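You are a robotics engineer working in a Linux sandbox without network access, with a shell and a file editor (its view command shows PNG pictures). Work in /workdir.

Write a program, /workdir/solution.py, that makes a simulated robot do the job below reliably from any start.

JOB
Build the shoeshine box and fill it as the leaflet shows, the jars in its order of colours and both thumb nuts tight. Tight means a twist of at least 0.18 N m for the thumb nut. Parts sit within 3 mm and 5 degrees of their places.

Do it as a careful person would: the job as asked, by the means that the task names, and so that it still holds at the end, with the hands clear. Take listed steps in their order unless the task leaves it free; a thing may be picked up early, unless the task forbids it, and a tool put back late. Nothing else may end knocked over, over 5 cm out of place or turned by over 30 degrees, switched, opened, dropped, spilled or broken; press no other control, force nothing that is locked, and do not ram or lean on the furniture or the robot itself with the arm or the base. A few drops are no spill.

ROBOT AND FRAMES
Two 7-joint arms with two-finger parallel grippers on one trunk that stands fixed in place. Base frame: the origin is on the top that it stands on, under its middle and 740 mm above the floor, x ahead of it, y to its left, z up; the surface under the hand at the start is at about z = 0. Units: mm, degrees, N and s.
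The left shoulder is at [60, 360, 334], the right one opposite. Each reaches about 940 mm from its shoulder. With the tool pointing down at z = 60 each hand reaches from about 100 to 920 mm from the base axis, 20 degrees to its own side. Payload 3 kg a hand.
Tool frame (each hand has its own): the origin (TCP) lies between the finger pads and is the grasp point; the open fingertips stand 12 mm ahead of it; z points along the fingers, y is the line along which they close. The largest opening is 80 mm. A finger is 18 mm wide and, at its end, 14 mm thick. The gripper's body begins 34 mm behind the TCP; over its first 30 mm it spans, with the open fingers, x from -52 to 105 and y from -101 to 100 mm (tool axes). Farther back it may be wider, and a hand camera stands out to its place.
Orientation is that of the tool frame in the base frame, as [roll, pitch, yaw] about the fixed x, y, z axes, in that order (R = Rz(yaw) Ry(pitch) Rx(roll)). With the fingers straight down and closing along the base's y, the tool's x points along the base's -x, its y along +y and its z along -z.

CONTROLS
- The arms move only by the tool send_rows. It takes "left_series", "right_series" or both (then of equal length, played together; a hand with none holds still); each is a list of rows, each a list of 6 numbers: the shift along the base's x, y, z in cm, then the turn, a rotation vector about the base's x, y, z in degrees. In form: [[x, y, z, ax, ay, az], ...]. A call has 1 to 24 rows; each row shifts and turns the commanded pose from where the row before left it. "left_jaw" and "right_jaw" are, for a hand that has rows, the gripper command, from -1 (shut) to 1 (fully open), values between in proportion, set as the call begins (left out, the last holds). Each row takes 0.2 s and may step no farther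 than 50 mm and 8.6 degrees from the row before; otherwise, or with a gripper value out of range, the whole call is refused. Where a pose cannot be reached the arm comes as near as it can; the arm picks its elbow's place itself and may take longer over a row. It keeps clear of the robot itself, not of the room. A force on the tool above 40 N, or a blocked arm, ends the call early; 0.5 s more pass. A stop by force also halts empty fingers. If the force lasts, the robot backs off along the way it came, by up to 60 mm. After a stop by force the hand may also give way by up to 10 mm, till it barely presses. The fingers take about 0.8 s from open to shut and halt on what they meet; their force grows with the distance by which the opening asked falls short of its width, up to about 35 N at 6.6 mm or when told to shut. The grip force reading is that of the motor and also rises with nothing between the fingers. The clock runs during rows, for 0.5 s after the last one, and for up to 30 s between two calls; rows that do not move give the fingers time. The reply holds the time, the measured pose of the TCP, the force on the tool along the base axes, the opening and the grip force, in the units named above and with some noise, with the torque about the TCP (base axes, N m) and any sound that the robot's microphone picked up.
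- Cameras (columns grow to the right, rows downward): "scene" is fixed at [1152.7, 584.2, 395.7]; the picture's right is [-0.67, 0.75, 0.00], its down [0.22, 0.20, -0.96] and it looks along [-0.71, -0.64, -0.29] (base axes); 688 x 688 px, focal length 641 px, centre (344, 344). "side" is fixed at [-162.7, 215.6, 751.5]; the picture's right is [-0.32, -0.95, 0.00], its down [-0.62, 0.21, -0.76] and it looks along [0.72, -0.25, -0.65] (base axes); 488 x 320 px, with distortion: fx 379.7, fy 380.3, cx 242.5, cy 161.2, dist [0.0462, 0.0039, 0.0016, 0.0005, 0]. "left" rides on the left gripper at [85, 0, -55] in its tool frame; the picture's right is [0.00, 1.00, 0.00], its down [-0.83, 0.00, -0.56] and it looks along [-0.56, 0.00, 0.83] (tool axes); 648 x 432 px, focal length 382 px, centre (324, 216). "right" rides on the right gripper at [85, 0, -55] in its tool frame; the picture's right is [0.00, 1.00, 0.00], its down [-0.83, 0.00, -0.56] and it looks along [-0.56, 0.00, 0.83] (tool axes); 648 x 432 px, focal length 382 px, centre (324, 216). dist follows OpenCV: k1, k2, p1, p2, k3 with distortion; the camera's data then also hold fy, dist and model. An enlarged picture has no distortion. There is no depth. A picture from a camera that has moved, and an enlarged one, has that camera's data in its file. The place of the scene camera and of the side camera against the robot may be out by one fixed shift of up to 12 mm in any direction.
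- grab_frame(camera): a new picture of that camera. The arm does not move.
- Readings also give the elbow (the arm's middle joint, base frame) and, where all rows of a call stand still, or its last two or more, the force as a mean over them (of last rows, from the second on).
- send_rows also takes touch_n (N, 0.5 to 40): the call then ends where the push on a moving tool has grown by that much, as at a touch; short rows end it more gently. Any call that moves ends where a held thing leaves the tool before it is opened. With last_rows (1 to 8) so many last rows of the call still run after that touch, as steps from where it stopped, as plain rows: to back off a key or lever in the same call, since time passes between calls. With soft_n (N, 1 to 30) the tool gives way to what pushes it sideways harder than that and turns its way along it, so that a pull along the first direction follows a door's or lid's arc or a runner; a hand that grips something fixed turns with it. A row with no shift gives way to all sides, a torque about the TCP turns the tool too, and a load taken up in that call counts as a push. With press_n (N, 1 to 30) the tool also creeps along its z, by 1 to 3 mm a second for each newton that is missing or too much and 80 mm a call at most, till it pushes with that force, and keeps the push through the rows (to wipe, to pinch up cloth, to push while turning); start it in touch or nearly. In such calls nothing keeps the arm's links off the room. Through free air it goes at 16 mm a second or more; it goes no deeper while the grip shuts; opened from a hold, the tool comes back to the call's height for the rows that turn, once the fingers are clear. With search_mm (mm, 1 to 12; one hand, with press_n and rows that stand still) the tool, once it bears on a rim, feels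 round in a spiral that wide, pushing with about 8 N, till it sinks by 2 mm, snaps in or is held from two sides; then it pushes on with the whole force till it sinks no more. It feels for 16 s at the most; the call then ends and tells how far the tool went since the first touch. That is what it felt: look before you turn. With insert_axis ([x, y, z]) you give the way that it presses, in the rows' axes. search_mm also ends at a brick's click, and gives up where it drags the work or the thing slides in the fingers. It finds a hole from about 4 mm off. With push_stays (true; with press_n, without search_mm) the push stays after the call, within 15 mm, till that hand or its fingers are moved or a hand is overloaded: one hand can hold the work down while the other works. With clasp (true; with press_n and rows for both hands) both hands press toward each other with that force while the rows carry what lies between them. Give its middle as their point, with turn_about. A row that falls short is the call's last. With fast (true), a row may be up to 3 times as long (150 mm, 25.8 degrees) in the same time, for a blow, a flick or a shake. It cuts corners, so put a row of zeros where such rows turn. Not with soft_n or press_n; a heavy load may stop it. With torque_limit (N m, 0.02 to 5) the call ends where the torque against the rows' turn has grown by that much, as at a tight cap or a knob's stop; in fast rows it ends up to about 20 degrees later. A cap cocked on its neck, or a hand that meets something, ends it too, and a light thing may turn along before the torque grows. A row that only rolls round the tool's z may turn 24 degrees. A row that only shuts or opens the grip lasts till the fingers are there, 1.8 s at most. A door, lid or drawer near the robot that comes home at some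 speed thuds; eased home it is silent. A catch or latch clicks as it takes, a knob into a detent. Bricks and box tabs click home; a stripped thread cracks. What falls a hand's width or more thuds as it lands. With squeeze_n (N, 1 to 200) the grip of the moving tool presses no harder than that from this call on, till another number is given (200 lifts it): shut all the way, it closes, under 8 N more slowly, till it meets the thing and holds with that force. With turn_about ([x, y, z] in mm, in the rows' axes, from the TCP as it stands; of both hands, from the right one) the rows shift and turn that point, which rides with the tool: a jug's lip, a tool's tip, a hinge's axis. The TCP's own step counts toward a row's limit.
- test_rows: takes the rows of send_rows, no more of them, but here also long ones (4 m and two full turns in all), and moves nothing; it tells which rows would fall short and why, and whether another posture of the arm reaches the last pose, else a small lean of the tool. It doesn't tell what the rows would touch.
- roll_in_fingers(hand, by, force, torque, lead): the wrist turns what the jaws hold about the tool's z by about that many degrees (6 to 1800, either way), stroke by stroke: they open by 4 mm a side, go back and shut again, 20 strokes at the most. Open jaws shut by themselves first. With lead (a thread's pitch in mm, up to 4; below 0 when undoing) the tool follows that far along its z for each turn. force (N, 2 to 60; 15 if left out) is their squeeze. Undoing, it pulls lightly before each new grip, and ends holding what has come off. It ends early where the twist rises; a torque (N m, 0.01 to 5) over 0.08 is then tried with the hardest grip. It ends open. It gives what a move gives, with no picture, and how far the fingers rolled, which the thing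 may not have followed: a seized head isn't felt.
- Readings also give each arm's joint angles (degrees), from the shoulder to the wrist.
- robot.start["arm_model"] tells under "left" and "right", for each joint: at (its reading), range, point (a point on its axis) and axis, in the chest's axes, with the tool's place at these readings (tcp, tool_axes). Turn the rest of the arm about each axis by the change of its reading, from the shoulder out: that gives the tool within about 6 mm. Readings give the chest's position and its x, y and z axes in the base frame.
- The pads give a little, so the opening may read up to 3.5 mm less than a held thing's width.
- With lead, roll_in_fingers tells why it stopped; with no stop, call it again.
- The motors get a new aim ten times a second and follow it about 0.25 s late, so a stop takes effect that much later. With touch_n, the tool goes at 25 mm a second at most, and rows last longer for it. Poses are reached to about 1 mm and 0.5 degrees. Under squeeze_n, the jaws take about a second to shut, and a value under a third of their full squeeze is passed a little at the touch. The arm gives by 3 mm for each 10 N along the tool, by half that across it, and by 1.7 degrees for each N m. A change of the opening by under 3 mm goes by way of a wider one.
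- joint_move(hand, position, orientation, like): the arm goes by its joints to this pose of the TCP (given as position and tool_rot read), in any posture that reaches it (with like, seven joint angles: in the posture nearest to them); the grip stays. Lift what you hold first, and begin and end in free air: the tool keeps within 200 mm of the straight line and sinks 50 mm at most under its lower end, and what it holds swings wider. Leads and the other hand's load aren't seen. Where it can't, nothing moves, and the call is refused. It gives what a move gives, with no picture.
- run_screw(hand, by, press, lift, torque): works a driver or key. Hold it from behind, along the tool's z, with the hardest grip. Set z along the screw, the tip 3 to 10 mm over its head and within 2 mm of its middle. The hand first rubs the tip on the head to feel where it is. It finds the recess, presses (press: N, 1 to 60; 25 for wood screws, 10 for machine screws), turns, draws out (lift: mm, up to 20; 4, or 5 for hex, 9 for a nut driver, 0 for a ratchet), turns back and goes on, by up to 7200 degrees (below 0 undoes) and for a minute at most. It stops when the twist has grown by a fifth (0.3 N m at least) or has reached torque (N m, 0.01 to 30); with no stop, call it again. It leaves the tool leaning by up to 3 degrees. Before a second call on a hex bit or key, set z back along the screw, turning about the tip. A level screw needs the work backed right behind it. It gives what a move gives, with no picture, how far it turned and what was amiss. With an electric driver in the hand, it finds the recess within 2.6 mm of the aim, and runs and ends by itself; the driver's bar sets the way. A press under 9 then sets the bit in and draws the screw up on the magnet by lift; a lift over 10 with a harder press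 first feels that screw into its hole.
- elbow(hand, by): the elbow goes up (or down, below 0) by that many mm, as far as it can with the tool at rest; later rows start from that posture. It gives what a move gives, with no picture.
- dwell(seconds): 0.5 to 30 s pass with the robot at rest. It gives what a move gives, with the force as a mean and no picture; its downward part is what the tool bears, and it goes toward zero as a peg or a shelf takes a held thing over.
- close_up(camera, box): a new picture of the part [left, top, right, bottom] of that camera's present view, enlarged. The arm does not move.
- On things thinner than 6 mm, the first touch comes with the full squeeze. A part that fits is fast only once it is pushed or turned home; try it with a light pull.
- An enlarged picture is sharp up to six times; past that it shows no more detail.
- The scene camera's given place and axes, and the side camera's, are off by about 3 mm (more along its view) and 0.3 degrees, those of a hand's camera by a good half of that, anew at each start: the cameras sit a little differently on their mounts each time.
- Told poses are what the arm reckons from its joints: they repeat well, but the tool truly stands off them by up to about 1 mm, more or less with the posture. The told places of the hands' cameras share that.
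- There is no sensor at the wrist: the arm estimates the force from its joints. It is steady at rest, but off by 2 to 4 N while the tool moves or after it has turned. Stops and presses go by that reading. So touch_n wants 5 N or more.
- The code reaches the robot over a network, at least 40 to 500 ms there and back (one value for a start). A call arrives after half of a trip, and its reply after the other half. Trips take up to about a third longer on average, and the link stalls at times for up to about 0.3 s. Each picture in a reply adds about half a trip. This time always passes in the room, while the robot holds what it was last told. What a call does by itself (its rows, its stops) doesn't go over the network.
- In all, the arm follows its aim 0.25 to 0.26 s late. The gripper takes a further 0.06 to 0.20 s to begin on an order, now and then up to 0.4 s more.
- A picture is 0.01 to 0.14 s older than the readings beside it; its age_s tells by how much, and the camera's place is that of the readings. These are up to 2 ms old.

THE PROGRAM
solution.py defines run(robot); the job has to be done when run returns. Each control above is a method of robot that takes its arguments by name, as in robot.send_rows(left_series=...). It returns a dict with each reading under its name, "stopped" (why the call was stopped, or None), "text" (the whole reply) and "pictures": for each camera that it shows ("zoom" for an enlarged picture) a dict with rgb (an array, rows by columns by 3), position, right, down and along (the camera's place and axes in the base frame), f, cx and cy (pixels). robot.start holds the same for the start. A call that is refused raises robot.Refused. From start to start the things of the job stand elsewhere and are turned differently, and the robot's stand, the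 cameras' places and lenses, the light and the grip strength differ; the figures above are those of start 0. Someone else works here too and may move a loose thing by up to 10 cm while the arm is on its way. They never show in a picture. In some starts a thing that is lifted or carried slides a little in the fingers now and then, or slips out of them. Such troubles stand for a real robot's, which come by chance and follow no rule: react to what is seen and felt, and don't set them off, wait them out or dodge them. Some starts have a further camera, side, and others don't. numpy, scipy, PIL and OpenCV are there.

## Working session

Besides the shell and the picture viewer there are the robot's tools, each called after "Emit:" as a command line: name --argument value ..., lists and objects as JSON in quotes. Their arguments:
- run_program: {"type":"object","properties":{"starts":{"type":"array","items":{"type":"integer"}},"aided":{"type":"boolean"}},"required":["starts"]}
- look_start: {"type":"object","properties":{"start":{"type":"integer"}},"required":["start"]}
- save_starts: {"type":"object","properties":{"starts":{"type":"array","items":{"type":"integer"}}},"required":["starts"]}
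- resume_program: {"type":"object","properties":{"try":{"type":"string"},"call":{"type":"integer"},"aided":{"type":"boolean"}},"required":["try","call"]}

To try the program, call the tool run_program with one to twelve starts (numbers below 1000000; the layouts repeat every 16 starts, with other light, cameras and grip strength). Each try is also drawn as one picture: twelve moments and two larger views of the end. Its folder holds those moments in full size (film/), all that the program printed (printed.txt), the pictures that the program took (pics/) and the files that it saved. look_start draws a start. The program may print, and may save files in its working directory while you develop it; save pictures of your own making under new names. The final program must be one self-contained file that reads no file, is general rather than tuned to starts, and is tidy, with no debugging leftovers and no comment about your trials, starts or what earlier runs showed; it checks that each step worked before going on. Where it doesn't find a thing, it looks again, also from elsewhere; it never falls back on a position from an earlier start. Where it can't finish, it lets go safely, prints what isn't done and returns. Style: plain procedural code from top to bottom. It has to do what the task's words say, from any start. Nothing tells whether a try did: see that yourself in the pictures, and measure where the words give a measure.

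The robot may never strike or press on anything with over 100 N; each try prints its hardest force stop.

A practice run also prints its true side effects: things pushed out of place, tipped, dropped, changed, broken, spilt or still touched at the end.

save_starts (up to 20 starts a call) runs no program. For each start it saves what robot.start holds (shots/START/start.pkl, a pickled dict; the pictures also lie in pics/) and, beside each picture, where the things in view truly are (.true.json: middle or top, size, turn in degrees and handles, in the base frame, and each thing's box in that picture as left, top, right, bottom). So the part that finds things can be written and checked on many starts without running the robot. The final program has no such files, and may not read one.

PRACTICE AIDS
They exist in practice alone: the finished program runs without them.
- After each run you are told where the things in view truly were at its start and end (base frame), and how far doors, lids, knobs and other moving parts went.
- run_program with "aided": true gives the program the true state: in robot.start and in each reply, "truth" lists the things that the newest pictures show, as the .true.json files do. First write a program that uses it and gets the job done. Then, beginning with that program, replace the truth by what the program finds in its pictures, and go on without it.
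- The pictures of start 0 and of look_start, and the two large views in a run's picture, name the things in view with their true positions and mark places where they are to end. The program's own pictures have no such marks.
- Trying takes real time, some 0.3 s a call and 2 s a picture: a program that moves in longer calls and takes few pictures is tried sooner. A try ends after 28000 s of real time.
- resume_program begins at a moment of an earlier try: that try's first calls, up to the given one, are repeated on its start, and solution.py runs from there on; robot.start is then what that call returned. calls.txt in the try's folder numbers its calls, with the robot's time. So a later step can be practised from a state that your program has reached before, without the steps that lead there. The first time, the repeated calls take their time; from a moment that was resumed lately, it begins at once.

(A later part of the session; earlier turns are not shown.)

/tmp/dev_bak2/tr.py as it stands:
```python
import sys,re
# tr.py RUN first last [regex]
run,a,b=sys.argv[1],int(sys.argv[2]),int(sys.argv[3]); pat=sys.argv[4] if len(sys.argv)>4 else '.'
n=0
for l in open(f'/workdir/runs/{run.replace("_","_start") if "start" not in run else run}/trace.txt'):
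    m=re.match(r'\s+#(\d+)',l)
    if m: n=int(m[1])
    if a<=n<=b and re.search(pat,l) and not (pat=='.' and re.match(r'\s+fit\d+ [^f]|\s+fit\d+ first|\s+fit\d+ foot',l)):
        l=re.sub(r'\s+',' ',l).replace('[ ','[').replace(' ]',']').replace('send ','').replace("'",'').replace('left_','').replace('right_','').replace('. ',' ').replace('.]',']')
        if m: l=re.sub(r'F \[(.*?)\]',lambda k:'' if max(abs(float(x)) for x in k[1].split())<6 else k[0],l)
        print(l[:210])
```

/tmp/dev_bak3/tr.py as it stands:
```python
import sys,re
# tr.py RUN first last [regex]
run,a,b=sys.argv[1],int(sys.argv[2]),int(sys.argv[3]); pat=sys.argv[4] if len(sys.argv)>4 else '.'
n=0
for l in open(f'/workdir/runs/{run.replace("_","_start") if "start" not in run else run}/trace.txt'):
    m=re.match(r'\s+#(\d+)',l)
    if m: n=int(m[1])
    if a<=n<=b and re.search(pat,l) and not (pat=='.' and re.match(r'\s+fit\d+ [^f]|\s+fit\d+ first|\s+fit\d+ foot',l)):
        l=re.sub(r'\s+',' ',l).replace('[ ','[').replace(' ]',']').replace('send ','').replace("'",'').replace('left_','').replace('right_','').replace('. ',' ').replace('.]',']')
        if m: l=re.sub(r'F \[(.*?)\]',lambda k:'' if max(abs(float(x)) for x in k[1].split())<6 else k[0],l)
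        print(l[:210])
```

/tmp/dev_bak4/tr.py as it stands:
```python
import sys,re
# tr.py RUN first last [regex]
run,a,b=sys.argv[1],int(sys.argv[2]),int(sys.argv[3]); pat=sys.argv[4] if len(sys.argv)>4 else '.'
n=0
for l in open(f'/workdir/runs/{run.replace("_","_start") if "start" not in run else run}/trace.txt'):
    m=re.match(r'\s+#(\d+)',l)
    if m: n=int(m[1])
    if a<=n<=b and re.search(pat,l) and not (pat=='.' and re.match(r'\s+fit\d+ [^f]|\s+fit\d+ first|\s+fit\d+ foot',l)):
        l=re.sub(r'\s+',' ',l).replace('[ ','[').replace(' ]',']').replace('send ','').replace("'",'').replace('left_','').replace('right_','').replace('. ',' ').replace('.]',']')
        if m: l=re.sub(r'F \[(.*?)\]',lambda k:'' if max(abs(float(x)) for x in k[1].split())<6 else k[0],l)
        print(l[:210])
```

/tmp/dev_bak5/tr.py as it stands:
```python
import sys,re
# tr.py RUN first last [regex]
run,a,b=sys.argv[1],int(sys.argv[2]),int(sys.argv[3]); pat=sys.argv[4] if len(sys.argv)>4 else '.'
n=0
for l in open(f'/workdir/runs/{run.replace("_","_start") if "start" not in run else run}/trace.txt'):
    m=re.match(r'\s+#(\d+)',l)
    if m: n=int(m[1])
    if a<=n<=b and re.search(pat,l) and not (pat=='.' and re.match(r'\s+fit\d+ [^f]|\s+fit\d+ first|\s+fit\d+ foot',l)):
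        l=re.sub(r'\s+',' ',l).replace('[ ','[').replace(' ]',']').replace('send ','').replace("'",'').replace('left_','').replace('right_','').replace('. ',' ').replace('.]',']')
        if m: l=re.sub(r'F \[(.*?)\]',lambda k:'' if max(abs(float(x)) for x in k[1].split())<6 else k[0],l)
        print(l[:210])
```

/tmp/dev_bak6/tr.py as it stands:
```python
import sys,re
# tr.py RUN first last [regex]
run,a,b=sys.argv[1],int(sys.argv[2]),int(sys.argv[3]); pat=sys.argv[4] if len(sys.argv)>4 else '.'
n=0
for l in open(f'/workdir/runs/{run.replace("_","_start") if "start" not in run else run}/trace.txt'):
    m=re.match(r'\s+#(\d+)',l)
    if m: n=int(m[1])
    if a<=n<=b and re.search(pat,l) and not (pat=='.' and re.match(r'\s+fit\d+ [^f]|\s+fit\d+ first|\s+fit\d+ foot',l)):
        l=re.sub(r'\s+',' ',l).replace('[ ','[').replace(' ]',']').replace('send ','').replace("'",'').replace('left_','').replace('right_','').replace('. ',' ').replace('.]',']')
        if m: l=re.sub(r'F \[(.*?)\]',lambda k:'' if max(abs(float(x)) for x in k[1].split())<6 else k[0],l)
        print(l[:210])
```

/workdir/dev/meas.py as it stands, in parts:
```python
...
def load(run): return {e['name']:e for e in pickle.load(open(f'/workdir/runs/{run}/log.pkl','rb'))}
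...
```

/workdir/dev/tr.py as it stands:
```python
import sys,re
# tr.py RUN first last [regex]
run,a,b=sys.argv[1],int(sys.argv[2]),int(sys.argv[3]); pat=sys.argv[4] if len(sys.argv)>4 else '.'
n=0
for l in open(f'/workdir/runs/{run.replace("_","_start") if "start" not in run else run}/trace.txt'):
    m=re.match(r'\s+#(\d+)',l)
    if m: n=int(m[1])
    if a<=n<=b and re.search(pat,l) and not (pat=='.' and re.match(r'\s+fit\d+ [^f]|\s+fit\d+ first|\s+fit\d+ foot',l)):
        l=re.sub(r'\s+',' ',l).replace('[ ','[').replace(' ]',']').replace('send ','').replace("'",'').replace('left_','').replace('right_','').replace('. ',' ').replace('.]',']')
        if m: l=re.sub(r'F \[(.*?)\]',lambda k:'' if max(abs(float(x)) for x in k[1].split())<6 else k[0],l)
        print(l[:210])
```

```bash
cd /workdir/dev; python3 tr.py 030_71 462 517 | cut -c1-170
```

```text
 #463 878s r2 [637.3 -290.5 189.5] [-179.9 0.1 -105.1]  w 37.8 E-334 J-5 
 #464 881s r9 [637.2 -289.9 68.9] [180 0.1 -104.7]  w 37.8 E-324 J-3 
 best277 first nut on None L=0.82 d[-1.7 -0.8 0.2 0 0.1 0.2] at [637 -289 9] lean 0 
 #466 885s r14 {touch_n: 10} [636.6 -288.7 23.5] [179.9 0.1 -104.7]  w 37.8 E-322 J-2 
 best278 first nut on None L=0.87 d[0.8 0.1 -0.1 -0 -0 0] at [637 -289 9] lean 0 
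 #468 887s r2 {jaw: -1.0} [636.7 -288.7 23.7] [180 0.1 -104.7]  w 25.6 E-322 J-2 
 #469 889s r6 [637 -289.1 53.6] [180 0.1 -104.7]  w 25.6 E-324 J-2 
 > take(right,first nut)=True 
 #470 894s r17 [503.3 19 196.7] [-179.9 0 -105.4]  w 25.6 E-260 J7 
 fit279 frame d[0.1 -0 0 -0 -0 -0] [0.69] 
 fit280 frame d[0.6 0.6 0.2 -0 -0.1 -0] [0.55, 0.69] 
 best281 first nut on right L=0.80 d[-1.2 -0.3 -1.3 -0.2 0.5 -0.4] at [504 20 181] lean 1 
 > measure(right,first nut)=0.8 
 #473 898s r5 [502.9 18.2 184.2] [179.8 -0.4 -105.4]  w 25.6 E-257 J7 
 fit283 frame d[0 -0 0 -0 -0 0] [0.7] 
 fit284 frame d[-0 -0.1 -0.7 -0.1 -0.1 0] [0.67, 0.69] 
 best285 first nut on right L=0.83 d[-0.3 -0.1 -0.3 0 0.2 0.2] at [503 20 168] lean 0 
 > measure(right,first nut)=0.83 
 #476 903s r1 [502 18.2 179.4] [-179.5 -0.9 -104.9]  w 25.6 E-255 J7 
 #477 905s r7 {touch_n: 10} [502.4 19 169.7] [-179.4 -0.7 -104.9]  w 25.6 E-252 J7 
 fit287 frame d[0 0.1 0 0 0 0] [0.69] 
 fit288 frame d[0.1 -0.2 -0.2 -0.1 -0.1 -0] [0.71, 0.69] 
 best289 first nut on right L=0.83 d[-0.2 -0 -0.1 -0.1 0.5 0] at [503 20 154] lean 1 
 > measure(right,first nut)=0.84 
 > put(right,first nut)=True 
 #480 910s r2 {jaw: -0.05} [502.4 19 169.2] [-179.5 -0.9 -104.9]  w 37.8 E-252 J7 
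 #481 912s r6 [502.2 17.7 214.2] [-179.5 -0.8 -104.9]  w 37.8 E-265 J7 
 #482 914s r5 [458.8 29.5 214.4] [-179.4 -0.8 -104.9]  w 37.8 E-269 J9 
 fit291 frame d[-0.1 0 -0 0 0 0] [0.7] 
 fit292 frame d[-0.1 -0.4 0.4 -0 -0 0] [0.65, 0.7] 
 best293 first nut on frame L=0.87 d[0.5 0.1 -1.2 -0.1 -0.3 1] at [503 20 152] lean 0 
 > measure(right,first nut)=0.87 
 #485 918s r6 [546.1 6.6 215.1] [-179.6 -0.9 -104.9]  w 37.8 E-261 J7 
 fit295 frame d[-0 0 -0 -0 0 -0] [0.68] 
 fit296 frame d[-0.1 -0.1 0.6 -0.2 -0.1 0] [0.53, 0.68] 
 best297 first nut on frame L=0.90 d[0.1 -0.1 -0 -0.3 -0.2 -0.7] at [503 19 153] lean 0 
 > measure(right,first nut)=0.9 
 > inspect(right,first nut)=(False, np.True_)[0.1 0.3 -3.6 -0 -0.6 150.3] 
 > plan right grip 0 in 0.4s 
 #489 923s r5 [545.5 6.7 297.5] [-179.5 -0.8 -104.9]  w 37.8 E-276 J7 
 #490 925s r6 {jaw: -0.05} [464.4 30 298.1] [179.5 0.1 -105.1]  w 37.8 E-289 J11 
 #492 927s r2 [503.4 18.9 298.2] [179.5 -0.1 -105.1]  w 37.8 E-283 J9 
 #493 929s r7 [502.5 19.6 212] [179.9 0.3 -105.1]  w 37.8 E-266 J9 
 best299 first nut on frame L=0.74 d[-1.3 -0.2 -1.5 0.2 1.5 0.3] at [503 21 152] lean 2 
 #495 934s r14 {touch_n: 10} [503.1 20.3 166.1] [-179.3 1.6 -105.1]  w 37.8 E-256 J9 
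 best300 first nut on frame L=0.82 d[0.4 -0.1 1.2 0 -0.1 -0] at [503 20 153] lean 1 
 #497 936s r2 {jaw: -1.0} [503 20.3 166.2] [-179.4 1.6 -105.1]  w 25.6 E-256 J9 
 #498 938s r6 [503.1 19.8 196.7] [-179.3 1.6 -105.1]  w 25.6 E-264 J9 
 > take(right,first nut)=True 
 #499 939s r2 [502.7 19.1 196.8] [179.6 0 -105.1]  w 25.6 E-263 J9 
 fit301 frame d[0 0.2 0 0 -0 0] [0.68] 
 fit302 frame d[-0 0.1 -0 -0.2 -0.1 0] [0.41, 0.68] 
 best303 first nut on right L=0.83 d[0.8 0 1.2 -0.3 -1 0.3] at [502 18 184] lean 1 
 > measure(right,first nut)=0.84 
 #502 944s r5 [503.3 20.3 182.4] [-178.6 1.2 -106]  w 25.6 E-260 J9 
 fit305 frame d[-0 0 -0 0 0 -0] [0.69] 
 fit306 frame d[0.5 0.3 -0.8 -0.1 -0.1 0] [0.68, 0.69] 
 best307 first nut on right L=0.80 d[-0.9 -0.1 -0.6 0.2 0.3 -0.4] at [504 20 169] lean 1 
 > measure(right,first nut)=0.8 
 #505 948s r1 [502 19.3 177.2] [-179.6 0.5 -105.5]  w 25.6 E-258 J9 
 #506 951s r7 {touch_n: 10} [502.4 19.7 167.6] [-179.5 0.7 -105.5]  w 25.6 E-256 J9 
 fit309 frame d[-0 0.1 0 -0 0 0] [0.69] 
 fit310 frame d[-0.3 0 -0.1 -0.1 -0.1 0] [0.69, 0.69] 
 best311 first nut on right L=0.84 d[-0.4 0 -0.1 -0.1 0.7 -0.3] at [503 20 154] lean 1 
 > measure(right,first nut)=0.85 
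 > put(right,first nut)=True 
 #509 956s r2 {jaw: -0.05} [502.4 19 166.8] [-179.6 0.6 -105.5]  w 37.8 E-256 J9 
 #510 958s r6 [502.9 19.2 212.8] [-179.5 0.7 -105.5]  w 37.8 E-268 J10 
 #511 960s r5 [459.2 30.8 211.9] [-179.5 0.7 -105.5]  w 37.8 E-271 J12 
 fit313 frame d[-0.1 0 -0 -0 0 0] [0.7] 
 fit314 frame d[0.1 -0.1 0.1 -0.1 -0 0] [0.69, 0.7] 
 best315 first nut on frame L=0.86 d[-0.2 -0 -0.7 0.4 -0.5 1.2] at [503 20 152] lean 0 
 > measure(right,first nut)=0.87 
 #514 964s r6 [545.7 6.5 212.7] [-179.7 0.6 -105.3]  w 37.8 E-262 J6 
 fit317 frame d[-0 -0 -0 -0 0 -0] [0.68] 
 fit318 frame d[-0.1 -0.4 0.6 -0.2 -0.1 0] [0.57, 0.68] 
 best319 first nut on frame L=0.90 d[0.2 -0.2 -0.1 -0.2 -0.2 -0.8] at [502 19 153] lean 0 
 > measure(right,first nut)=0.9 
 > inspect(right,first nut)=(False, np.True_)[0.2 0.3 -3.6 0 -0.5 149.6] 
 > plan right grip 0 in 0.4s 
```

```bash
cd /workdir/dev; cat tw.py; python3 tw.py 030; grep -h 'inspect(right,.* nut\|tighten' ../runs/030_start*/trace.txt | sed 's/np\.//g; s/  */ /g' | cut -c1-110 | head -42
```

```text
import sys,glob,re,numpy as np
for f in sorted(glob.glob(f'/workdir/runs/{sys.argv[1]}*/trace.txt')):
    W=[];out=f.split('start')[1][:-10]+': '
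    for l in open(f):
        m=re.search(r'\] w ([\d.]+)',l)
        if m: W.append(float(m[1]))
        m=re.search(r'> twist (\d+) (\S+)',l)
        if m: out+=f"{'s'*(m[1]=='30')}{round(float(m[2])*100)}/{round(np.ptp(W[-4:-1])*10)} "
        if '> tighten' in l: out+=l.strip()[-4:]+'\n    '
    print(out.strip())
66: 35/0 17/0 -3/0 9/0 7/0 3/0 10/0 19/0 7/0 -7/0 7/0 3/0 -15/0 11/0 21/4 s36/4 s29/4 True
    19/0 3/0 6/0 2/0 -6/0 11/0 8/0 16/0 2/0 9/0 8/0 5/0 -2/0 -1/0 11/4 s28/4 s31/4 True
67: 18/0 8/0 -2/0 0/0 -1/0 5/0 -3/0 3/0 -18/0 5/0 13/0 5/0 1/0 8/0 24/6 s21/6 s32/6 True
    9/0 7/0 10/0 2/0 6/0 15/0 7/0 1/0 8/0 11/0 -7/2 s27/0 15/0 -3/0 -12/0 0/6 s37/6 s1/6 s16/6 s39/5 True
68: 3/0 -3/0 -2/0 1/0 8/0 5/0 -1/0 1/3 s-3/0 -2/0 9/0 10/0 1/0 -6/3 s-1/0 17/0 20/5 s14/5 s9/5 s18/5 s14/5 s22/5 s17/5 s15/5 s22/5 s20/5 s17/5 s21/5 alse
    9/3 s26/3 s13/3 s26/5 True
    6/0 5/0 14/0 6/0 10/0 2/0 9/0 5/0 -3/0 12/0 4/0 22/0 0/0 -2/0 17/5 s20/5 s23/5 s20/5 s19/5 s22/5 s20/5 s29/5 True
69: 6/0 12/0 10/0 11/0 4/0 -3/0 4/0 2/0 3/0 0/0 0/0 13/0 -2/0 -3/0 28/4 s15/4 s43/4 True
    4/0 12/0 5/0 1/0 14/0 14/0 -7/0 -1/0 3/0 5/0 9/0 17/0 0/0 19/0 30/4 s29/4 s45/4 True
70: 8/0 -5/0 1/0 -4/0 -4/0 -3/0 2/0 1/0 5/0 1/0 5/0 11/0 9/0 1/0 42/3 s50/3 s27/7 True
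    4/0 8/0 28/0 -2/0 20/0 24/0 16/0 2/0 7/0 0/0 8/0 2/0 10/0 10/0 53/7 s30/3 s37/3 True
71:
 > inspect(right,first nut)=(True, True)[ 0.4 0.4 -1.1 -0.1 0.4 150. ]
 > inspect(right,first nut)=(True, True)[ 0.4 0. 0.2 -0.2 -0.1 154.1]
 > tighten(first nut)=True
 > inspect(right,second nut)=(True, True)[ 1. 0.3 -1.1 -0.3 0.5 150.4]
 > inspect(right,second nut)=(True, True)[ 0.8 0.5 0.2 -0.4 -0.2 147.1]
 > tighten(second nut)=True
 > inspect(right,first nut)=(True, True)[ -0.1 -0.3 -1.6 -0.1 0.1 149.5]
 > inspect(right,first nut)=(True, True)[ -0. -0.3 -0.1 0.1 -0.3 152.2]
 > tighten(first nut)=True
 > inspect(right,second nut)=(True, True)[ 0.1 -0.6 -1.5 -0.4 0.1 150.2]
 > inspect(right,second nut)=(True, True)[ 0.1 -0.4 -0. -0.3 -0.5 145.8]
 > tighten(second nut)=True
 > inspect(right,first nut)=(True, True)[ -0.3 0.1 -1.4 0. -0. 149.7]
 > inspect(right,first nut)=(True, True)[ -0.6 0.3 -0.2 -0.2 -0.4 156.6]
 > tighten(first nut)=False
 > inspect(right,first nut)=(True, True)[ -0.5 0.1 -0.1 -0.2 0. 155.1]
 > tighten(first nut)=True
 > inspect(right,second nut)=(True, True)[ 0.5 -0.1 -1.3 -0.3 0.2 149.3]
 > inspect(right,second nut)=(True, True)[ 0.1 0.1 0. -0.1 -0.3 150.3]
 > tighten(second nut)=True
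 > inspect(right,first nut)=(True, True)[ 0.1 0.2 -0.8 0.1 0.1 149.2]
 > inspect(right,first nut)=(True, True)[ -0. 0.1 0.6 0. -0.2 137.7]
 > tighten(first nut)=True
 > inspect(right,second nut)=(True, True)[ 0.6 -0.3 -1. -0.6 0.4 149.7]
 > inspect(right,second nut)=(True, True)[ 0.1 0.3 0.4 -0.2 -0.5 163.6]
 > tighten(second nut)=True
 > inspect(right,first nut)=(True, True)[ 0.2 0.1 -1.7 0.1 -0. 149.6]
 > inspect(right,first nut)=(True, True)[ 0.4 0.2 -0.1 0.1 0. 137. ]
 > tighten(first nut)=True
 > inspect(right,second nut)=(True, True)[ 0.8 -0.3 -1.5 -0.1 0.1 150. ]
 > inspect(right,second nut)=(True, True)[ 0.6 0.1 -0. -0.3 -0.1 135.7]
 > tighten(second nut)=True
 > inspect(right,first nut)=(False, True_)[ 0.1 0.3 -3.6 -0. -0.6 150.3]
 > inspect(right,first nut)=(False, True_)[ 0.2 0.3 -3.6 0. -0.5 149.6]
 > inspect(right,first nut)=(False, True_)[ 0.2 0.2 -3.6 0.1 -0.5 149.6]
 > inspect(right,first nut)=(False, True_)[ -0.2 0. -3.5 -0.1 -0.6 150. ]
 > inspect(right,first nut)=(False, True_)[ 0.1 0.2 -3.5 -0. -0.6 150. ]
 > inspect(right,first nut)=(False, True_)[ 0.2 0.1 -3.5 -0. -0.6 150.2]
 > inspect(right,first nut)=(False, True_)[ 0.1 0.1 -3.5 -0.1 -0.7 150.8]
 > inspect(right,first nut)=(False, True_)[ 0.2 0.1 -3.5 -0.1 -0.8 150.2]
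```

```bash
cd /workdir/dev; cat x1.py tw.sh; grep -h 'inspect' ../runs/030_start71/trace.txt | sed 's/np\.//g; s/  */ /g' | cut -c1-110 | head -13; ls ../runs/030_start68 | head; ls -d ../runs/01[5-9]* ../runs/02[0-3]* | tr '\n' ' '; grep -l 'roll' ../runs/*/calls.txt | tr '\n' ' '
```

```text
def experiment(robot):
    begin(robot); h='right'; R=robot.r
    r=R.grab_frame(camera='scene')
    def step(a,n=1,z=0,**o):
        r=note(R.send_rows(right_series=[[0,0,z/n/10,0,0,a/n]]*n,**o))
        ex=[l[:90] for l in r['text'].split('\n') if not l.startswith(('left_','right','chest','time','stops so'))]
        if ex: print(ex)
        return r['right_moment'][2]
    def nut():
        return [(t['yaw'],t['centre'][2]) for t in readings['truth'] if 'nut' in t['name'] or 'frame' in t['name']]
    step((300-readings['right_tool_rot'][2])%360,12,z=164.5-tool_pose(h)[2,3])
    for k in range(6):
        step(0,2,right_jaw=-1); step(-180,9,z=-0.3); step(0,2,right_jaw=-0.1); step(180,8)
    print(nut(),readings['right_position'])
    step(0,1,z=161.8-tool_pose(h)[2,3])
    for k in range(33):
        step(0,2,right_jaw=-1); w0=opening(h); m=step(-10,3); w=opening(h); o=step(0,2,right_jaw=-0.1); o2=note(R.dwell(seconds=0.5))['right_moment'][2]
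        print(round(m-(o+o2)/2,2),w0,w,nut(),round(readings['right_position'][2],1))
        if k%3==2: step(30,2)
for f in /workdir/runs/$1*/trace.txt; do echo $f | sed 's/.*start//; s/.trace.txt//' | tr '\n' ' '; grep -E '> twist|> tighten|Not done' $f | sed -E 's/ *> twist 150 //; s/ *> twist 30 /s/; s/0\././; s/ *> tighten.*=(.).*/\1 |/' | tr '\n' ' '; echo; done
 > inspect(left,jar holder)=(True, True)[-0.9 0.5 -1.3 0.3 0.2 0. ]
 > inspect(left,brush holder)=(True, True)[-0.3 1.2 -1.6 -0.2 0.4 0.1]
 > inspect(left,black jar)=(True, True)[-0.5 -0.8 -0.9 -0.7 0. 0.4]
 > inspect(left,red jar)=(True, True)[-0.8 -0.7 -0.8 0.2 0.5 1. ]
 > inspect(left,blue jar)=(True, True)[-0.6 -0.2 -1.5 0.1 0.3 -0.5]
 > inspect(left,brush)=(True, True)[-0.2 -0.3 -2.3 0.4 0.7 0. ]
 > inspect(left,first dauber)=(True, True)[ 0. -0.9 -0.4 -0.5 -0.7 -90.6]
 > inspect(left,second dauber)=(True, True)[ -0.9 0.1 -1.1 -0.2 -0.1 -31.9]
 > inspect(right,first end panel)=(True, True)[ 0.5 0.9 -2.4 0.6 0.3 0.2]
 > inspect(right,second end panel)=(True, True)[-0.4 0.1 -1.4 0.1 0.7 0. ]
 > inspect(right,first side panel)=(True, True)[ -2.7 0.7 -1.3 0.4 0.6 179.9]
 > inspect(right,second side panel)=(True, True)[ -2.2 -0.2 -1.1 0.4 0. 180. ]
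 > inspect(right,top bar)=(True, True)[ 0.3 -0.1 -1.1 -0.5 0.4 -179.9]
calls.txt
film
film.png
log.pkl
pics
printed.txt
solution.py
trace.txt
../runs/015_start21 ../runs/015_start25 ../runs/015_start27 ../runs/015_start28 ../runs/015_start29 ../runs/015_start30 ../runs/016_start31 ../runs/016_start32 ../runs/016_start33 ../runs/016_start34 ../runs/016_start35 ../runs/016_start36 ../runs/016_start37 ../runs/016_start38 ../runs/016_start39 ../runs/016_start40 ../runs/016_start41 ../runs/016_start42 ../runs/017_start43 ../runs/017_start44 ../runs/017_start45 ../runs/017_start46 ../runs/017_start47 ../runs/017_start48 ../runs/018_start45 ../runs/019_start45 ../runs/020_start45 ../runs/021_start43 ../runs/022_start43 ../runs/023_start43 ../runs/009_start0/calls.txt ../runs/015_start21/calls.txt ../runs/015_start25/calls.txt ../runs/015_start28/calls.txt ../runs/015_start29/calls.txt ../runs/015_start30/calls.txt ../runs/016_start31/calls.txt ../runs/016_start33/calls.txt ../runs/016_start34/calls.txt ../runs/016_start36/calls.txt ../runs/016_start37/calls.txt ../runs/016_start38/calls.txt ../runs/016_start39/calls.txt ../runs/016_start40/calls.txt ../runs/016_start41/calls.txt ../runs/016_start42/calls.txt ../runs/017_start43/calls.txt ../runs/017_start44/calls.txt ../runs/017_start45/calls.txt ../runs/017_start46/calls.txt ../runs/017_start47/calls.txt ../runs/017_start48/calls.txt ../runs/018_start45/calls.txt ../runs/019_start45/calls.txt ../runs/020_start45/calls.txt ../runs/021_start43/calls.txt ../runs/022_start43/calls.txt ../runs/023_start43/calls.txt 
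```

```bash
cd /workdir/dev; export OMP_NUM_THREADS=1; cat > /tmp/t.py <<'E'
import pickle,glob,re,numpy as np
for d in sorted(glob.glob('/workdir/runs/030*')+glob.glob('/workdir/runs/028*')+glob.glob('/workdir/runs/026*')):
    L=pickle.load(open(d+'/log.pkl','rb'))['log']
    F=[e['readings']['right_finger_force'] for e in L if 'nut' in e.get('name','') and e['after'][0][e['name']]['on']=='right']
    T=[float(m[1]) for m in re.finditer(r'> twist 30 (\S+)',open(d+'/trace.txt').read())]
    print(d[-2:],round(np.median(F),1),round(np.mean(T),2) if T else None,len(T),end='; ')
E
python3 /tmp/t.py
```

```text
55 38.1 0.26 5; 56 31.2 0.23 5; 57 33.1 0.31 4; 58 38.0 0.44 4; 59 28.9 0.3 4; 60 21.0 0.2 9; 56 30.8 0.29 4; 61 34.1 0.37 4; 62 23.3 0.12 8; 63 32.9 0.25 4; 64 35.8 0.42 4; 65 43.0 0.43 4; 66 26.0 0.31 4; 67 30.0 0.25 7; 68 22.7 0.18 23; 69 43.1 0.33 4; 70 43.9 0.36 4; 71 27.0 None 0; 
```

```bash
cd /workdir/runs; for r in 018 019 020; do echo == $r; sed 's/np.float64//g; s/(9[0-9].0, 81.0), //; s/(8[0-9].0, 81.0), //' ${r}_start45/trace.txt | cut -c1-260 | head -42; done; tail -25 018_start45/solution.py | cut -c1-220
```

```text
== 018
time_s: 1164.7
left_position: [399.5, 479.4, 380.1]
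left_tool_rot: [179.8, 0.1, 150.0]
left_ft_force: [-0.3, -1.5, -0.6]
left_mean force: [-0.31, -1.55, -0.42]
left_moment: [0.34, 0.1, 0.13]
left_gripper_width: 36.3
left_finger_force: 0.1
left_joint angles: [-25.8, -36.0, 5.6, 145.5, 3.4, 70.2, -52.5]
left_elbow: [-44.0, 301.1, 637.9]
right_position: [499.3, -205.4, 160.4]
right_tool_rot: [-179.8, -0.1, -175.8]
right_ft_force: [-0.4, -2.9, -0.4]
right_mean force: [-0.13, -2.91, -0.62]
right_moment: [0.41, 0.03, -0.23]
right_gripper_width: 40.6
right_finger_force: 0.3
right_joint angles: [12.2, 3.3, 7.2, 143.8, -1.0, 33.1, 16.0]
right_elbow: [155.1, -328.9, 645.0]
chest position: [-0.1, 0.0, 334.0]
chest axes: [[1.0, 0.0, 0.0], [0.0, 1.0, 0.0], [0.0, 0.0, 1.0]]
fingers rolled: 692.0
strokes: 7
stopped: the twist at the wrist rose to the torque asked for
[('shine box frame', [500.0, -93.0, 81.0], [0.0, 162.0], 90.0), ('end panel', [500.0, 36.0, 75.0], [14.0, 136.0], 0.0), ('end panel', [500.0, -222.0, 75.0], [14.0, 136.0], 0.0), ('top bar', [500.0, -92.0, 142.0], [136.0, 148.0], 90.0), ('thumb nut', [500.0, -2
    #2 1226s roll r0 {'by': 900, 'lead': 1.25, 'torque': 0.27} [ 499.7 -205.9  160.4] [180.   -0.3 158.6] F [ 3.2 -2.7 -1.3] w 40.6 E-329 fingers rolled: 549.0 strokes: 7 stopped: the twist at the wrist rose to the torque asked for
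[0.31, 0.35, -0.2]
[('shine box frame', [499.0, -94.0, 81.0], [0.0, 162.0], 90.0), ('end panel', [501.0, 36.0, 75.0], [14.0, 136.0], 0.0), ('end panel', [498.0, -223.0, 75.0], [14.0, 136.0], 0.0), ('top bar', [500.0, -93.0, 142.0], [136.0, 148.0], 89.0), ('thumb nut', [498.0, -2
    #4 1293s roll r0 {'by': 900, 'lead': 1.25, 'torque': 0.27} [ 497.4 -207.1  162.1] [-180.     0.1  158.4] F [ 1.4 -2.3 -2.1] w 41.2 E-330 fingers rolled: 900.0 strokes: 6
[0.34, 0.12, -0.23]
[('shine box frame', [499.0, -96.0, 81.0], [0.0, 162.0], 89.0), ('end panel', [502.0, 33.0, 75.0], [14.0, 136.0], -1.0), ('end panel', [495.0, -225.0, 75.0], [14.0, 136.0], -1.0), ('top bar', [499.0, -95.0, 142.0], [136.0, 148.0], 88.0), ('thumb nut', [496.0, 
    #6 1362s roll r0 {'by': 900, 'lead': 1.25, 'torque': 0.27} [ 493.8 -208.2  166.2] [-179.9    0.6  159. ] F [ 0.2 -1.9 -0.6] w 41.2 E-331 fingers rolled: 900.0 strokes: 6
[0.15, 0.05, -0.21]
[('shine box frame', [497.0, -97.0, 81.0], [0.0, 162.0], 88.0), ('end panel', [503.0, 32.0, 75.0], [14.0, 136.0], -2.0), ('end panel', [492.0, -226.0, 75.0], [14.0, 136.0], -2.0), ('top bar', [498.0, -97.0, 142.0], [136.0, 148.0], 88.0), ('thumb nut', [493.0, 
== 019
 0 yaw -175.8 M -0.21 -0.2 F [-0.21, -2.76, -0.04] w 40.6 nut -73.0 156.0 fr 90.0  
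 0 yaw -175.8 M -0.22 -0.22 F [-0.62, -2.57, -0.35] w 40.6 nut -73.0 156.0 fr 90.0  
 0 yaw -175.8 M -0.22 -0.19 F [-0.19, -2.91, -0.43] w 40.6 nut -73.0 156.0 fr 90.0  
back 2 yaw -173.7 M -0.15 -0.19 F [0.78, -2.13, -1.05] w 40.6 nut -73.0 156.0 fr 90.0  
back 2 yaw -171.8 M -0.15 -0.13 F [0.49, -2.21, -2.56] w 40.6 nut -73.0 156.0 fr 90.0  
back 4 yaw -167.7 M -0.05 -0.06 F [0.6, -1.95, -0.55] w 40.6 nut -73.0 156.0 fr 90.0  
back 8 yaw -159.6 M -0.09 -0.13 F [-0.33, 0.02, -1.02] w 40.6 nut -73.0 156.0 fr 90.0  
back 16 yaw -143.8 M -0.07 -0.09 F [1.4, -0.9, -0.58] w 40.6 nut -73.0 156.0 fr 90.0  
back 80 yaw -63.7 M 0.03 0.09 F [0.21, 2.02, 0.67] w 40.6 nut -73.0 156.0 fr 90.0  
fwd -2 yaw -65.6 M 0.06 0.05 F [-1.33, 1.26, -0.49] w 40.6 nut -73.0 156.0 fr 90.0  
fwd -2 yaw -67.6 M 0.1 0.03 F [-0.29, -0.62, -1.42] w 40.6 nut -73.0 156.0 fr 90.0  
fwd -4 yaw -71.6 M 0.08 0.09 F [0.68, -0.28, 0.76] w 40.6 nut -73.0 156.0 fr 90.0  
fwd -8 yaw -79.6 M -0.01 0.02 F [-0.38, 1.18, -0.76] w 40.6 nut -73.0 156.0 fr 90.0  
shut 0 yaw -79.6 M 0.11 0.14 F [-0.58, 1.23, 0.65] w 25.7 nut -73.0 156.0 fr 90.0  
run -60 yaw -139.6 M 0.01 0.05 F [-0.38, -4.82, -0.08] w 25.7 nut -128.0 156.0 fr 90.0  
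run -60 yaw 160.8 M 0.27 0.26 F [-4.6, -6.47, -1.4] w 25.4 nut 176.0 156.0 fr 89.0  
run -60 yaw 101.3 M 0.29 0.28 F [-1.56, -4.11, -2.36] w 25.4 nut 116.0 156.0 fr 89.0  
open 0 yaw 101.3 M -0.3 -0.3 F [3.56, -4.64, -2.61] w 39.6 nut 116.0 155.0 fr 89.0  
back 190 yaw -69.8 M 0.04 -0.03 F [-1.45, 0.15, -0.42] w 39.6 nut 116.0 155.0 fr 89.0  
fwd -10 yaw -79.6 M 0.08 0.02 F [0.38, 1.66, 0.07] w 39.6 nut 116.0 155.0 fr 89.0  
shut 0 yaw -79.6 M 0.02 0.01 F [-4.41, -2.35, 0.94] w 25.7 nut 116.0 155.0 fr 89.0  
run -60 yaw -139.6 M 0.06 -0.03 F [-5.6, -2.83, -0.05] w 25.7 nut 56.0 155.0 fr 89.0  
run -60 yaw 160.4 M -0.22 -0.29 F [-3.28, -3.55, -1.12] w 25.7 nut -4.0 155.0 fr 89.0  
open 0 yaw 160.4 M -0.24 -0.21 F [1.74, -0.7, -2.0] w 40.6 nut -4.0 155.0 fr 89.0  
back 130 yaw -69.6 M 0.02 0.03 F [-1.33, 1.32, -0.95] w 40.6 nut -4.0 155.0 fr 89.0  
fwd -10 yaw -79.5 M 0.07 -0.03 F [-0.94, 1.04, 0.02] w 40.6 nut -4.0 155.0 fr 89.0  
shut 0 yaw -79.5 M -0.07 -0.01 F [-4.18, -0.38, -0.29] w 25.7 nut -4.0 155.0 fr 89.0  
turn -4 yaw -83.3 M 0.02 0.01 F [-5.12, -1.67, 1.38] w 25.7 nut -8.0 155.0 fr 89.0  
turn -4 yaw -87.7 M 0.05 0.04 F [-4.66, -0.99, 0.87] w 25.7 nut -13.0 155.0 fr 89.0  
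turn -4 yaw -91.6 M 0.09 0.05 F [-3.6, -1.27, 1.49] w 25.7 nut -17.0 155.0 fr 89.0  
turn -4 yaw -95.8 M 0.0 -0.01 F [-2.11, -2.2, 1.72] w 25.7 nut -21.0 155.0 fr 89.0  
turn -4 yaw -99.7 M 0.1 0.06 F [-1.23, -1.42, 0.62] w 25.7 nut -25.0 155.0 fr 89.0  
turn -4 yaw -103.7 M -0.04 -0.02 F [-2.38, -5.09, -0.96] w 25.7 nut -29.0 155.0 fr 89.0  
turn -4 yaw -107.4 M 0.06 0.03 F [-2.19, -4.28, -0.18] w 25.7 nut -32.0 155.0 fr 89.0  
turn -4 yaw -111.6 M -0.05 -0.04 F [-1.97, -5.15, 0.58] w 25.7 nut -36.0 155.0 fr 89.0  
turn -4 yaw -115.6 M -0.03 -0.01 F [-0.14, -1.55, -0.54] w 25.7 nut -40.0 155.0 fr 89.0  
turn -4 yaw -119.3 M 0.11 0.06 F [-0.07, -0.92, -1.4] w 25.7 nut -44.0 155.0 fr 89.0  
turn -4 yaw -123.4 M -0.09 -0.06 F [-0.23, -0.43, -0.65] w 25.7 nut -48.0 155.0 fr 89.0  
turn -4 yaw -127.6 M 0.14 0.06 F [-0.48, 0.69, 0.18] w 25.7 nut -52.0 155.0 fr 89.0  
turn -4 yaw -131.6 M 0.1 0.02 F [-0.33, -0.73, -0.66] w 25.7 nut -56.0 155.0 fr 89.0  
turn -4 yaw -135.7 M -0.05 -0.05 F [0.45, 1.1, 0.96] w 25.7 nut -60.0 155.0 fr 89.0  
turn -4 yaw -139.7 M -0.04 -0.02 F [-0.09, -1.45, -0.72] w 25.7 nut -65.0 155.0 fr 89.0  
== 020
["right joints allow a turn about the tool's z of: [200.0, -120.0]"]
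["right joints allow a turn about the tool's z of: [240.0, -80.0]"]
["right joints allow a turn about the tool's z of: [230.0, -90.0]"]
["right joints allow a turn about the tool's z of: [230.0, -90.0]"]
["right joints allow a turn about the tool's z of: [200.0, -120.0]"]
["right joints allow a turn about the tool's z of: [200.0, -120.0]", 'stops so far: 1, the hardest at 40 N', 'stopped in row 1 (right hand): the force on the tool passed its limit at 40 N (the readings are from after the stop); the commanded pose is now the me
0 shut 0.04 at once 0.00 turned -0.05 open 0.01 twist -0.07 nut -73.0 -103.0 -103.0 z 156.0 156.0 frame 90.0 w 26.1
["right joints allow a turn about the tool's z of: [240.0, -80.0]", 'stops so far: 1, the hardest at 40 N']
["right joints allow a turn about the tool's z of: [230.0, -90.0]", 'stops so far: 1, the hardest at 40 N']
["right joints allow a turn about the tool's z of: [230.0, -90.0]", 'stops so far: 1, the hardest at 40 N']
["right joints allow a turn about the tool's z of: [200.0, -120.0]", 'stops so far: 1, the hardest at 40 N']
["right joints allow a turn about the tool's z of: [200.0, -120.0]", 'stops so far: 1, the hardest at 40 N']
1 shut 0.06 at once 0.09 turned 0.08 open 0.11 twist -0.03 nut -103.0 -133.0 -133.0 z 156.0 156.0 frame 90.0 w 26.1
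["right joints allow a turn about the tool's z of: [240.0, -80.0]", 'stops so far: 1, the hardest at 40 N']
["right joints allow a turn about the tool's z of: [230.0, -90.0]", 'stops so far: 1, the hardest at 40 N']
["right joints allow a turn about the tool's z of: [230.0, -90.0]", 'stops so far: 1, the hardest at 40 N']
["right joints allow a turn about the tool's z of: [200.0, -120.0]", 'stops so far: 1, the hardest at 40 N']
["right joints allow a turn about the tool's z of: [200.0, -120.0]", 'stops so far: 1, the hardest at 40 N']
2 shut 0.02 at once 0.13 turned 0.03 open -0.05 twist 0.08 nut -133.0 -163.0 -163.0 z 156.0 156.0 frame 90.0 w 26.1
["right joints allow a turn about the tool's z of: [240.0, -80.0]", 'stops so far: 1, the hardest at 40 N']
["right joints allow a turn about the tool's z of: [230.0, -90.0]", 'stops so far: 1, the hardest at 40 N']
["right joints allow a turn about the tool's z of: [230.0, -90.0]", 'stops so far: 1, the hardest at 40 N']
["right joints allow a turn about the tool's z of: [200.0, -120.0]", 'stops so far: 1, the hardest at 40 N']
["right joints allow a turn about the tool's z of: [200.0, -120.0]", 'stops so far: 1, the hardest at 40 N']
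3 shut -0.02 at once 0.27 turned 0.07 open -0.09 twist 0.16 nut -163.0 167.0 167.0 z 156.0 156.0 frame 90.0 w 26.1
["right joints allow a turn about the tool's z of: [240.0, -80.0]", 'stops so far: 1, the hardest at 40 N']
["right joints allow a turn about the tool's z of: [230.0, -90.0]", 'stops so far: 1, the hardest at 40 N']
["right joints allow a turn about the tool's z of: [230.0, -90.0]", 'stops so far: 1, the hardest at 40 N']
["right joints allow a turn about the tool's z of: [200.0, -120.0]", 'stops so far: 1, the hardest at 40 N']
["right joints allow a turn about the tool's z of: [200.0, -120.0]", 'stops so far: 1, the hardest at 40 N']
4 shut 0.00 at once 0.55 turned 0.44 open -0.12 twist 0.56 nut 167.0 138.0 138.0 z 156.0 156.0 frame 90.0 w 26.1
["right joints allow a turn about the tool's z of: [240.0, -80.0]", 'stops so far: 1, the hardest at 40 N']
["right joints allow a turn about the tool's z of: [230.0, -90.0]", 'stops so far: 1, the hardest at 40 N']
["right joints allow a turn about the tool's z of: [230.0, -90.0]", 'stops so far: 1, the hardest at 40 N']
["right joints allow a turn about the tool's z of: [200.0, -120.0]", 'stops so far: 1, the hardest at 40 N']
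["right joints allow a turn about the tool's z of: [200.0, -120.0]", 'stops so far: 1, the hardest at 40 N']
5 shut 0.06 at once 0.18 turned 0.15 open 0.00 twist 0.15 nut 138.0 108.0 108.0 z 155.0 155.0 frame 90.0 w 26.1
["right joints allow a turn about the tool's z of: [240.0, -80.0]", 'stops so far: 1, the hardest at 40 N']
["right joints allow a turn about the tool's z of: [230.0, -90.0]", 'stops so far: 1, the hardest at 40 N']
["right joints allow a turn about the tool's z of: [230.0, -90.0]", 'stops so far: 1, the hardest at 40 N']
["right joints allow a turn about the tool's z of: [200.0, -120.0]", 'stops so far: 1, the hardest at 40 N']
["right joints allow a turn about the tool's z of: [200.0, -120.0]", 'stops so far: 1, the hardest at 40 N']
    return r
_install=install;STATES={}
def install(robot,name,*a,**k):
    print('==',name,'after call',CNT[0]); STATES[name]=(CNT[0],copy.deepcopy((things,mounts)))
    if name==globals().get('STOP_AT'): raise KeyboardInterrupt
    return _install(robot,name,*a,**k)
_run=run
import contextlib
def run(robot):
    with open('trace.txt','w') as f, contextlib.redirect_stdout(f):
        try: globals().get('experiment',_run)(Spy(robot))
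        except KeyboardInterrupt: pass
        except Exception: print(traceback.format_exc()); EVENTS.append('CRASH')
    pickle.dump(dict(log=LOG,states=STATES),open('log.pkl','wb'))
    print('last:',list(STATES)[-1:],re.sub(r' +',' ','; '.join(EVENTS).replace('=False','').replace('=True','').replace('left,','').replace('right,',''))[:400])
def experiment(robot):
    begin(robot)
    def tr():
        r=robot.grab_frame(camera='right')
        print([(t['name'],t['centre'],t.get('foot_top_z'),t['yaw']) for t in r['truth'] if 'nut' in t['name'] or 'bar' in t['name'] or 'end' in t['name'] or 'frame' in t['name']] if isinstance(r['truth'],list) else r['tr
    print(robot.start['text'])
    tr()
    for k in range(3):
        r=note(robot.roll_in_fingers(hand='right',by=900,lead=1.25,torque=0.27)); print(r['right_moment'])
        tr()
```

```bash
cd /workdir/dev; awk '/== second nut/{f=1} f' ../runs/030_start68/trace.txt | grep -n -E '#|twist' | awk '/twist/{n++} n>=13 && n<16' | sed 's/^[0-9]*: *//; s/  */ /g' | cut -c1-150; grep -v '^\[' ../runs/021_start43/trace.txt | tail -22 | cut -c1-100 ; tail -14 ../runs/023_start43/trace.txt | cut -c1-100
```

```text
> twist 150 0.0
#769 1544s send r21 [ 478.1 -199.7 163.7] [179.8 0.2 -15.6] F [0.7 0.5 0.7] w 35.8 E-330 J10
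#770 1545s send r2 {'right_jaw': -1.0} [ 477.9 -200.5 163.7] [179.8 0.2 -15.7] F [ 0.4 -2.2 1. ] w 25.5 E-330 J10
#771 1548s send r8 [ 478.3 -200.5 163.4] [ 179.9 -0.6 -145.6] F [-2. -0.7 -2. ] w 25.5 E-330 J10
#772 1550s send r3 [ 478.3 -200.5 163.4] [-180. -0.6 -155.7] F [-1. -1.5 -2.1] w 25.5 E-330 J10
#773 1551s send r3 [ 478.3 -200.5 163.4] [-179.9 -0.5 -165.7] F [-2.6 -1.5 -2.3] w 25.5 E-330 J10
#774 1554s send r2 {'right_jaw': -0.1} [ 477.9 -199.8 163.7] [-179.9 -0.5 -165.7] F [-0.8 1. -0.4] w 35.6 E-330 J10
> twist 150 -0.02
#775 1559s send r21 [ 478.1 -199.5 163.8] [-179.8 0. -15.8] F [ 0.7 0.3 -1.3] w 35.6 E-330 J10
#776 1560s send r2 {'right_jaw': -1.0} [ 478. -200.6 163.7] [-179.9 0.1 -15.8] F [ 0.1 -3.1 -0.1] w 25.8 E-331 J10
#777 1563s send r8 [ 478.7 -200. 164. ] [-179.9 0. -145.5] F [-0.5 0.4 -0.8] w 26.3 E-330 J10
#778 1564s send r3 [ 478.4 -200.4 163.9] [ 179.9 -0.1 -155.8] F [-1.1 0.9 -0.6] w 25.8 E-330 J10
#779 1566s send r3 [ 478.1 -200.5 164.2] [-180. -0.1 -165.4] F [-2.7 -1.4 1.7] w 25.8 E-331 J10
#780 1567s send r2 {'right_jaw': -0.1} [ 478.5 -199.7 163.8] [-180. -0.1 -165.5] F [-2. 2. 0.2] w 35.8 E-330 J10
> twist 150 0.17
#781 1572s send r21 [ 478.1 -199.8 163.8] [179.9 -0.1 -15.8] F [ 0.3 -0.8 0.7] w 35.8 E-330 J10
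#782 1574s send r2 {'right_jaw': -1.0} [ 477.9 -200.6 163.8] [179.9 0. -15.8] F [-0.7 -4.2 2.6] w 25.8 E-330 J10
#783 1575s send r3 [ 478. -200.7 163.7] [179.6 0.1 -25.8] F [-1. -1.9 2.2] w 26.3 E-330 J10
#784 1576s send r3 [ 478.2 -200.9 163.6] [179.8 0.2 -35.7] F [-0.4 -1.9 0.5] w 25.8 E-330 J10
#785 1578s send r3 [ 478.1 -200.8 163.6] [179.6 -0.1 -45.2] F [-0.8 -1.7 2. ] w 25.8 E-330 J10
#786 1580s send r2 {'right_jaw': -0.1} [ 478. -200.8 163.5] [179.6 -0.1 -45.3] F [0.7 0.9 0.7] w 35.8 E-330 J10
3 [-0.1, -0.03, -0.14] open -0.15 w 25.9 [-0.  1. -1.] [(89.0, 81.0), (27.0, 157.0)]
4 [-0.16, -0.09, -0.04] open -0.02 w 25.9 [1. 1. 0.] [(89.0, 81.0), (-33.0, 157.0)]
5 [-0.11, -0.18, -0.05] open -0.07 w 25.9 [ 2.  1. -2.] [(89.0, 81.0), (-94.0, 157.0)]
6 [-0.12, -0.12, -0.07] open 0.0 w 25.9 [ 0.  0. -0.] [(89.0, 81.0), (-154.0, 157.0)]
7 [-0.09, -0.14, -0.02] open 0.01 w 25.9 [ 2.  0. -4.] [(89.0, 81.0), (146.0, 157.0)]
8 [0.0, -0.1, -0.1] open -0.07 w 25.9 [-0.  1. -1.] [(89.0, 81.0), (86.0, 156.0)]
9 [-0.04, -0.15, 0.0] open 0.01 w 25.9 [1. 0. 1.] [(89.0, 81.0), (26.0, 156.0)]
10 [-0.02, -0.05, -0.07] open -0.01 w 25.9 [ 3.  0. -4.] [(89.0, 81.0), (-34.0, 156.0)]
11 [-0.16, -0.15, -0.09] open -0.05 w 25.9 [1. 1. 0.] [(89.0, 81.0), (-95.0, 156.0)]
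12 [-0.08, -0.07, -0.01] open -0.05 w 25.9 [ 3. -1. -3.] [(89.0, 81.0), (-154.0, 156.0)]
13 [-0.03, -0.04, -0.08] open -0.04 w 25.9 [ 2.  1. -1.] [(89.0, 81.0), (146.0, 156.0)]
14 [-0.2, -0.14, -0.1] open -0.1 w 25.9 [ 1.  0. -0.] [(89.0, 81.0), (86.0, 155.0)]
15 [-0.23, -0.07, -0.12] open -0.09 w 25.9 [ 1.  0. -1.] [(89.0, 81.0), (26.0, 155.0)]
16 [-0.13, -0.03, -0.02] open -0.03 w 25.9 [ 1.  0. -1.] [(89.0, 81.0), (-34.0, 155.0)]
17 [-0.14, -0.25, -0.1] open -0.07 w 25.9 [2. 0. 0.] [(89.0, 81.0), (-94.0, 155.0)]
18 [-0.14, 0.0, 0.28] open -0.11 w 25.9 [ 3. -1.  0.] [(89.0, 81.0), (-152.0, 155.0)]
19 [0.15, 0.16, 0.26] open 0.02 w 25.4 [ 4.  2. -0.] [(89.0, 81.0), (-163.0, 155.0)]
20 [-0.1, 0.17, 0.23] open -0.11 w 25.4 [ 1. -1. -1.] [(89.0, 81.0), (-164.0, 155.0)]
21 [-0.06, 0.1, 0.09] open -0.05 w 25.4 [ 2.  1. -0.] [(89.0, 81.0), (-165.0, 155.0)]
22 [0.14, 0.2, -0.04] open -0.13 w 25.4 [ 2. -1.  0.] [(89.0, 81.0), (-165.0, 155.0)]
23 [-0.04, 0.25, 0.3] open 0.04 w 25.4 [ 2. -0.  0.] [(89.0, 81.0), (-166.0, 155.0)]
24 [0.07, 0.39, 0.17] open -0.05 w 25.4 [ 1. -1. -1.] [(89.0, 81.0), (-166.0, 155.0)]
0.09 25.8 25.8 [(89.0, 81.0), (-164.0, 155.0)] 161.8
0.28 25.8 25.4 [(89.0, 81.0), (-164.0, 155.0)] 161.8
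0.33 25.4 25.8 [(89.0, 81.0), (-165.0, 155.0)] 161.8
0.15 25.8 25.9 [(89.0, 81.0), (-165.0, 155.0)] 161.9
0.15 25.8 25.4 [(89.0, 81.0), (-165.0, 155.0)] 161.9
0.33 25.4 25.8 [(89.0, 81.0), (-165.0, 155.0)] 161.8
0.2 25.8 25.9 [(89.0, 81.0), (-166.0, 155.0)] 161.8
0.12 25.9 25.4 [(89.0, 81.0), (-166.0, 155.0)] 161.8
0.33 25.4 25.7 [(89.0, 81.0), (-166.0, 155.0)] 161.8
0.2 25.7 25.9 [(89.0, 81.0), (-166.0, 155.0)] 161.8
0.18 25.9 25.4 [(89.0, 81.0), (-166.0, 155.0)] 161.8
0.42 25.4 25.6 [(89.0, 81.0), (-167.0, 155.0)] 162.1
0.19 25.7 25.9 [(89.0, 81.0), (-167.0, 155.0)] 162.0
0.02 25.9 25.4 [(89.0, 81.0), (-167.0, 155.0)] 162.0
```

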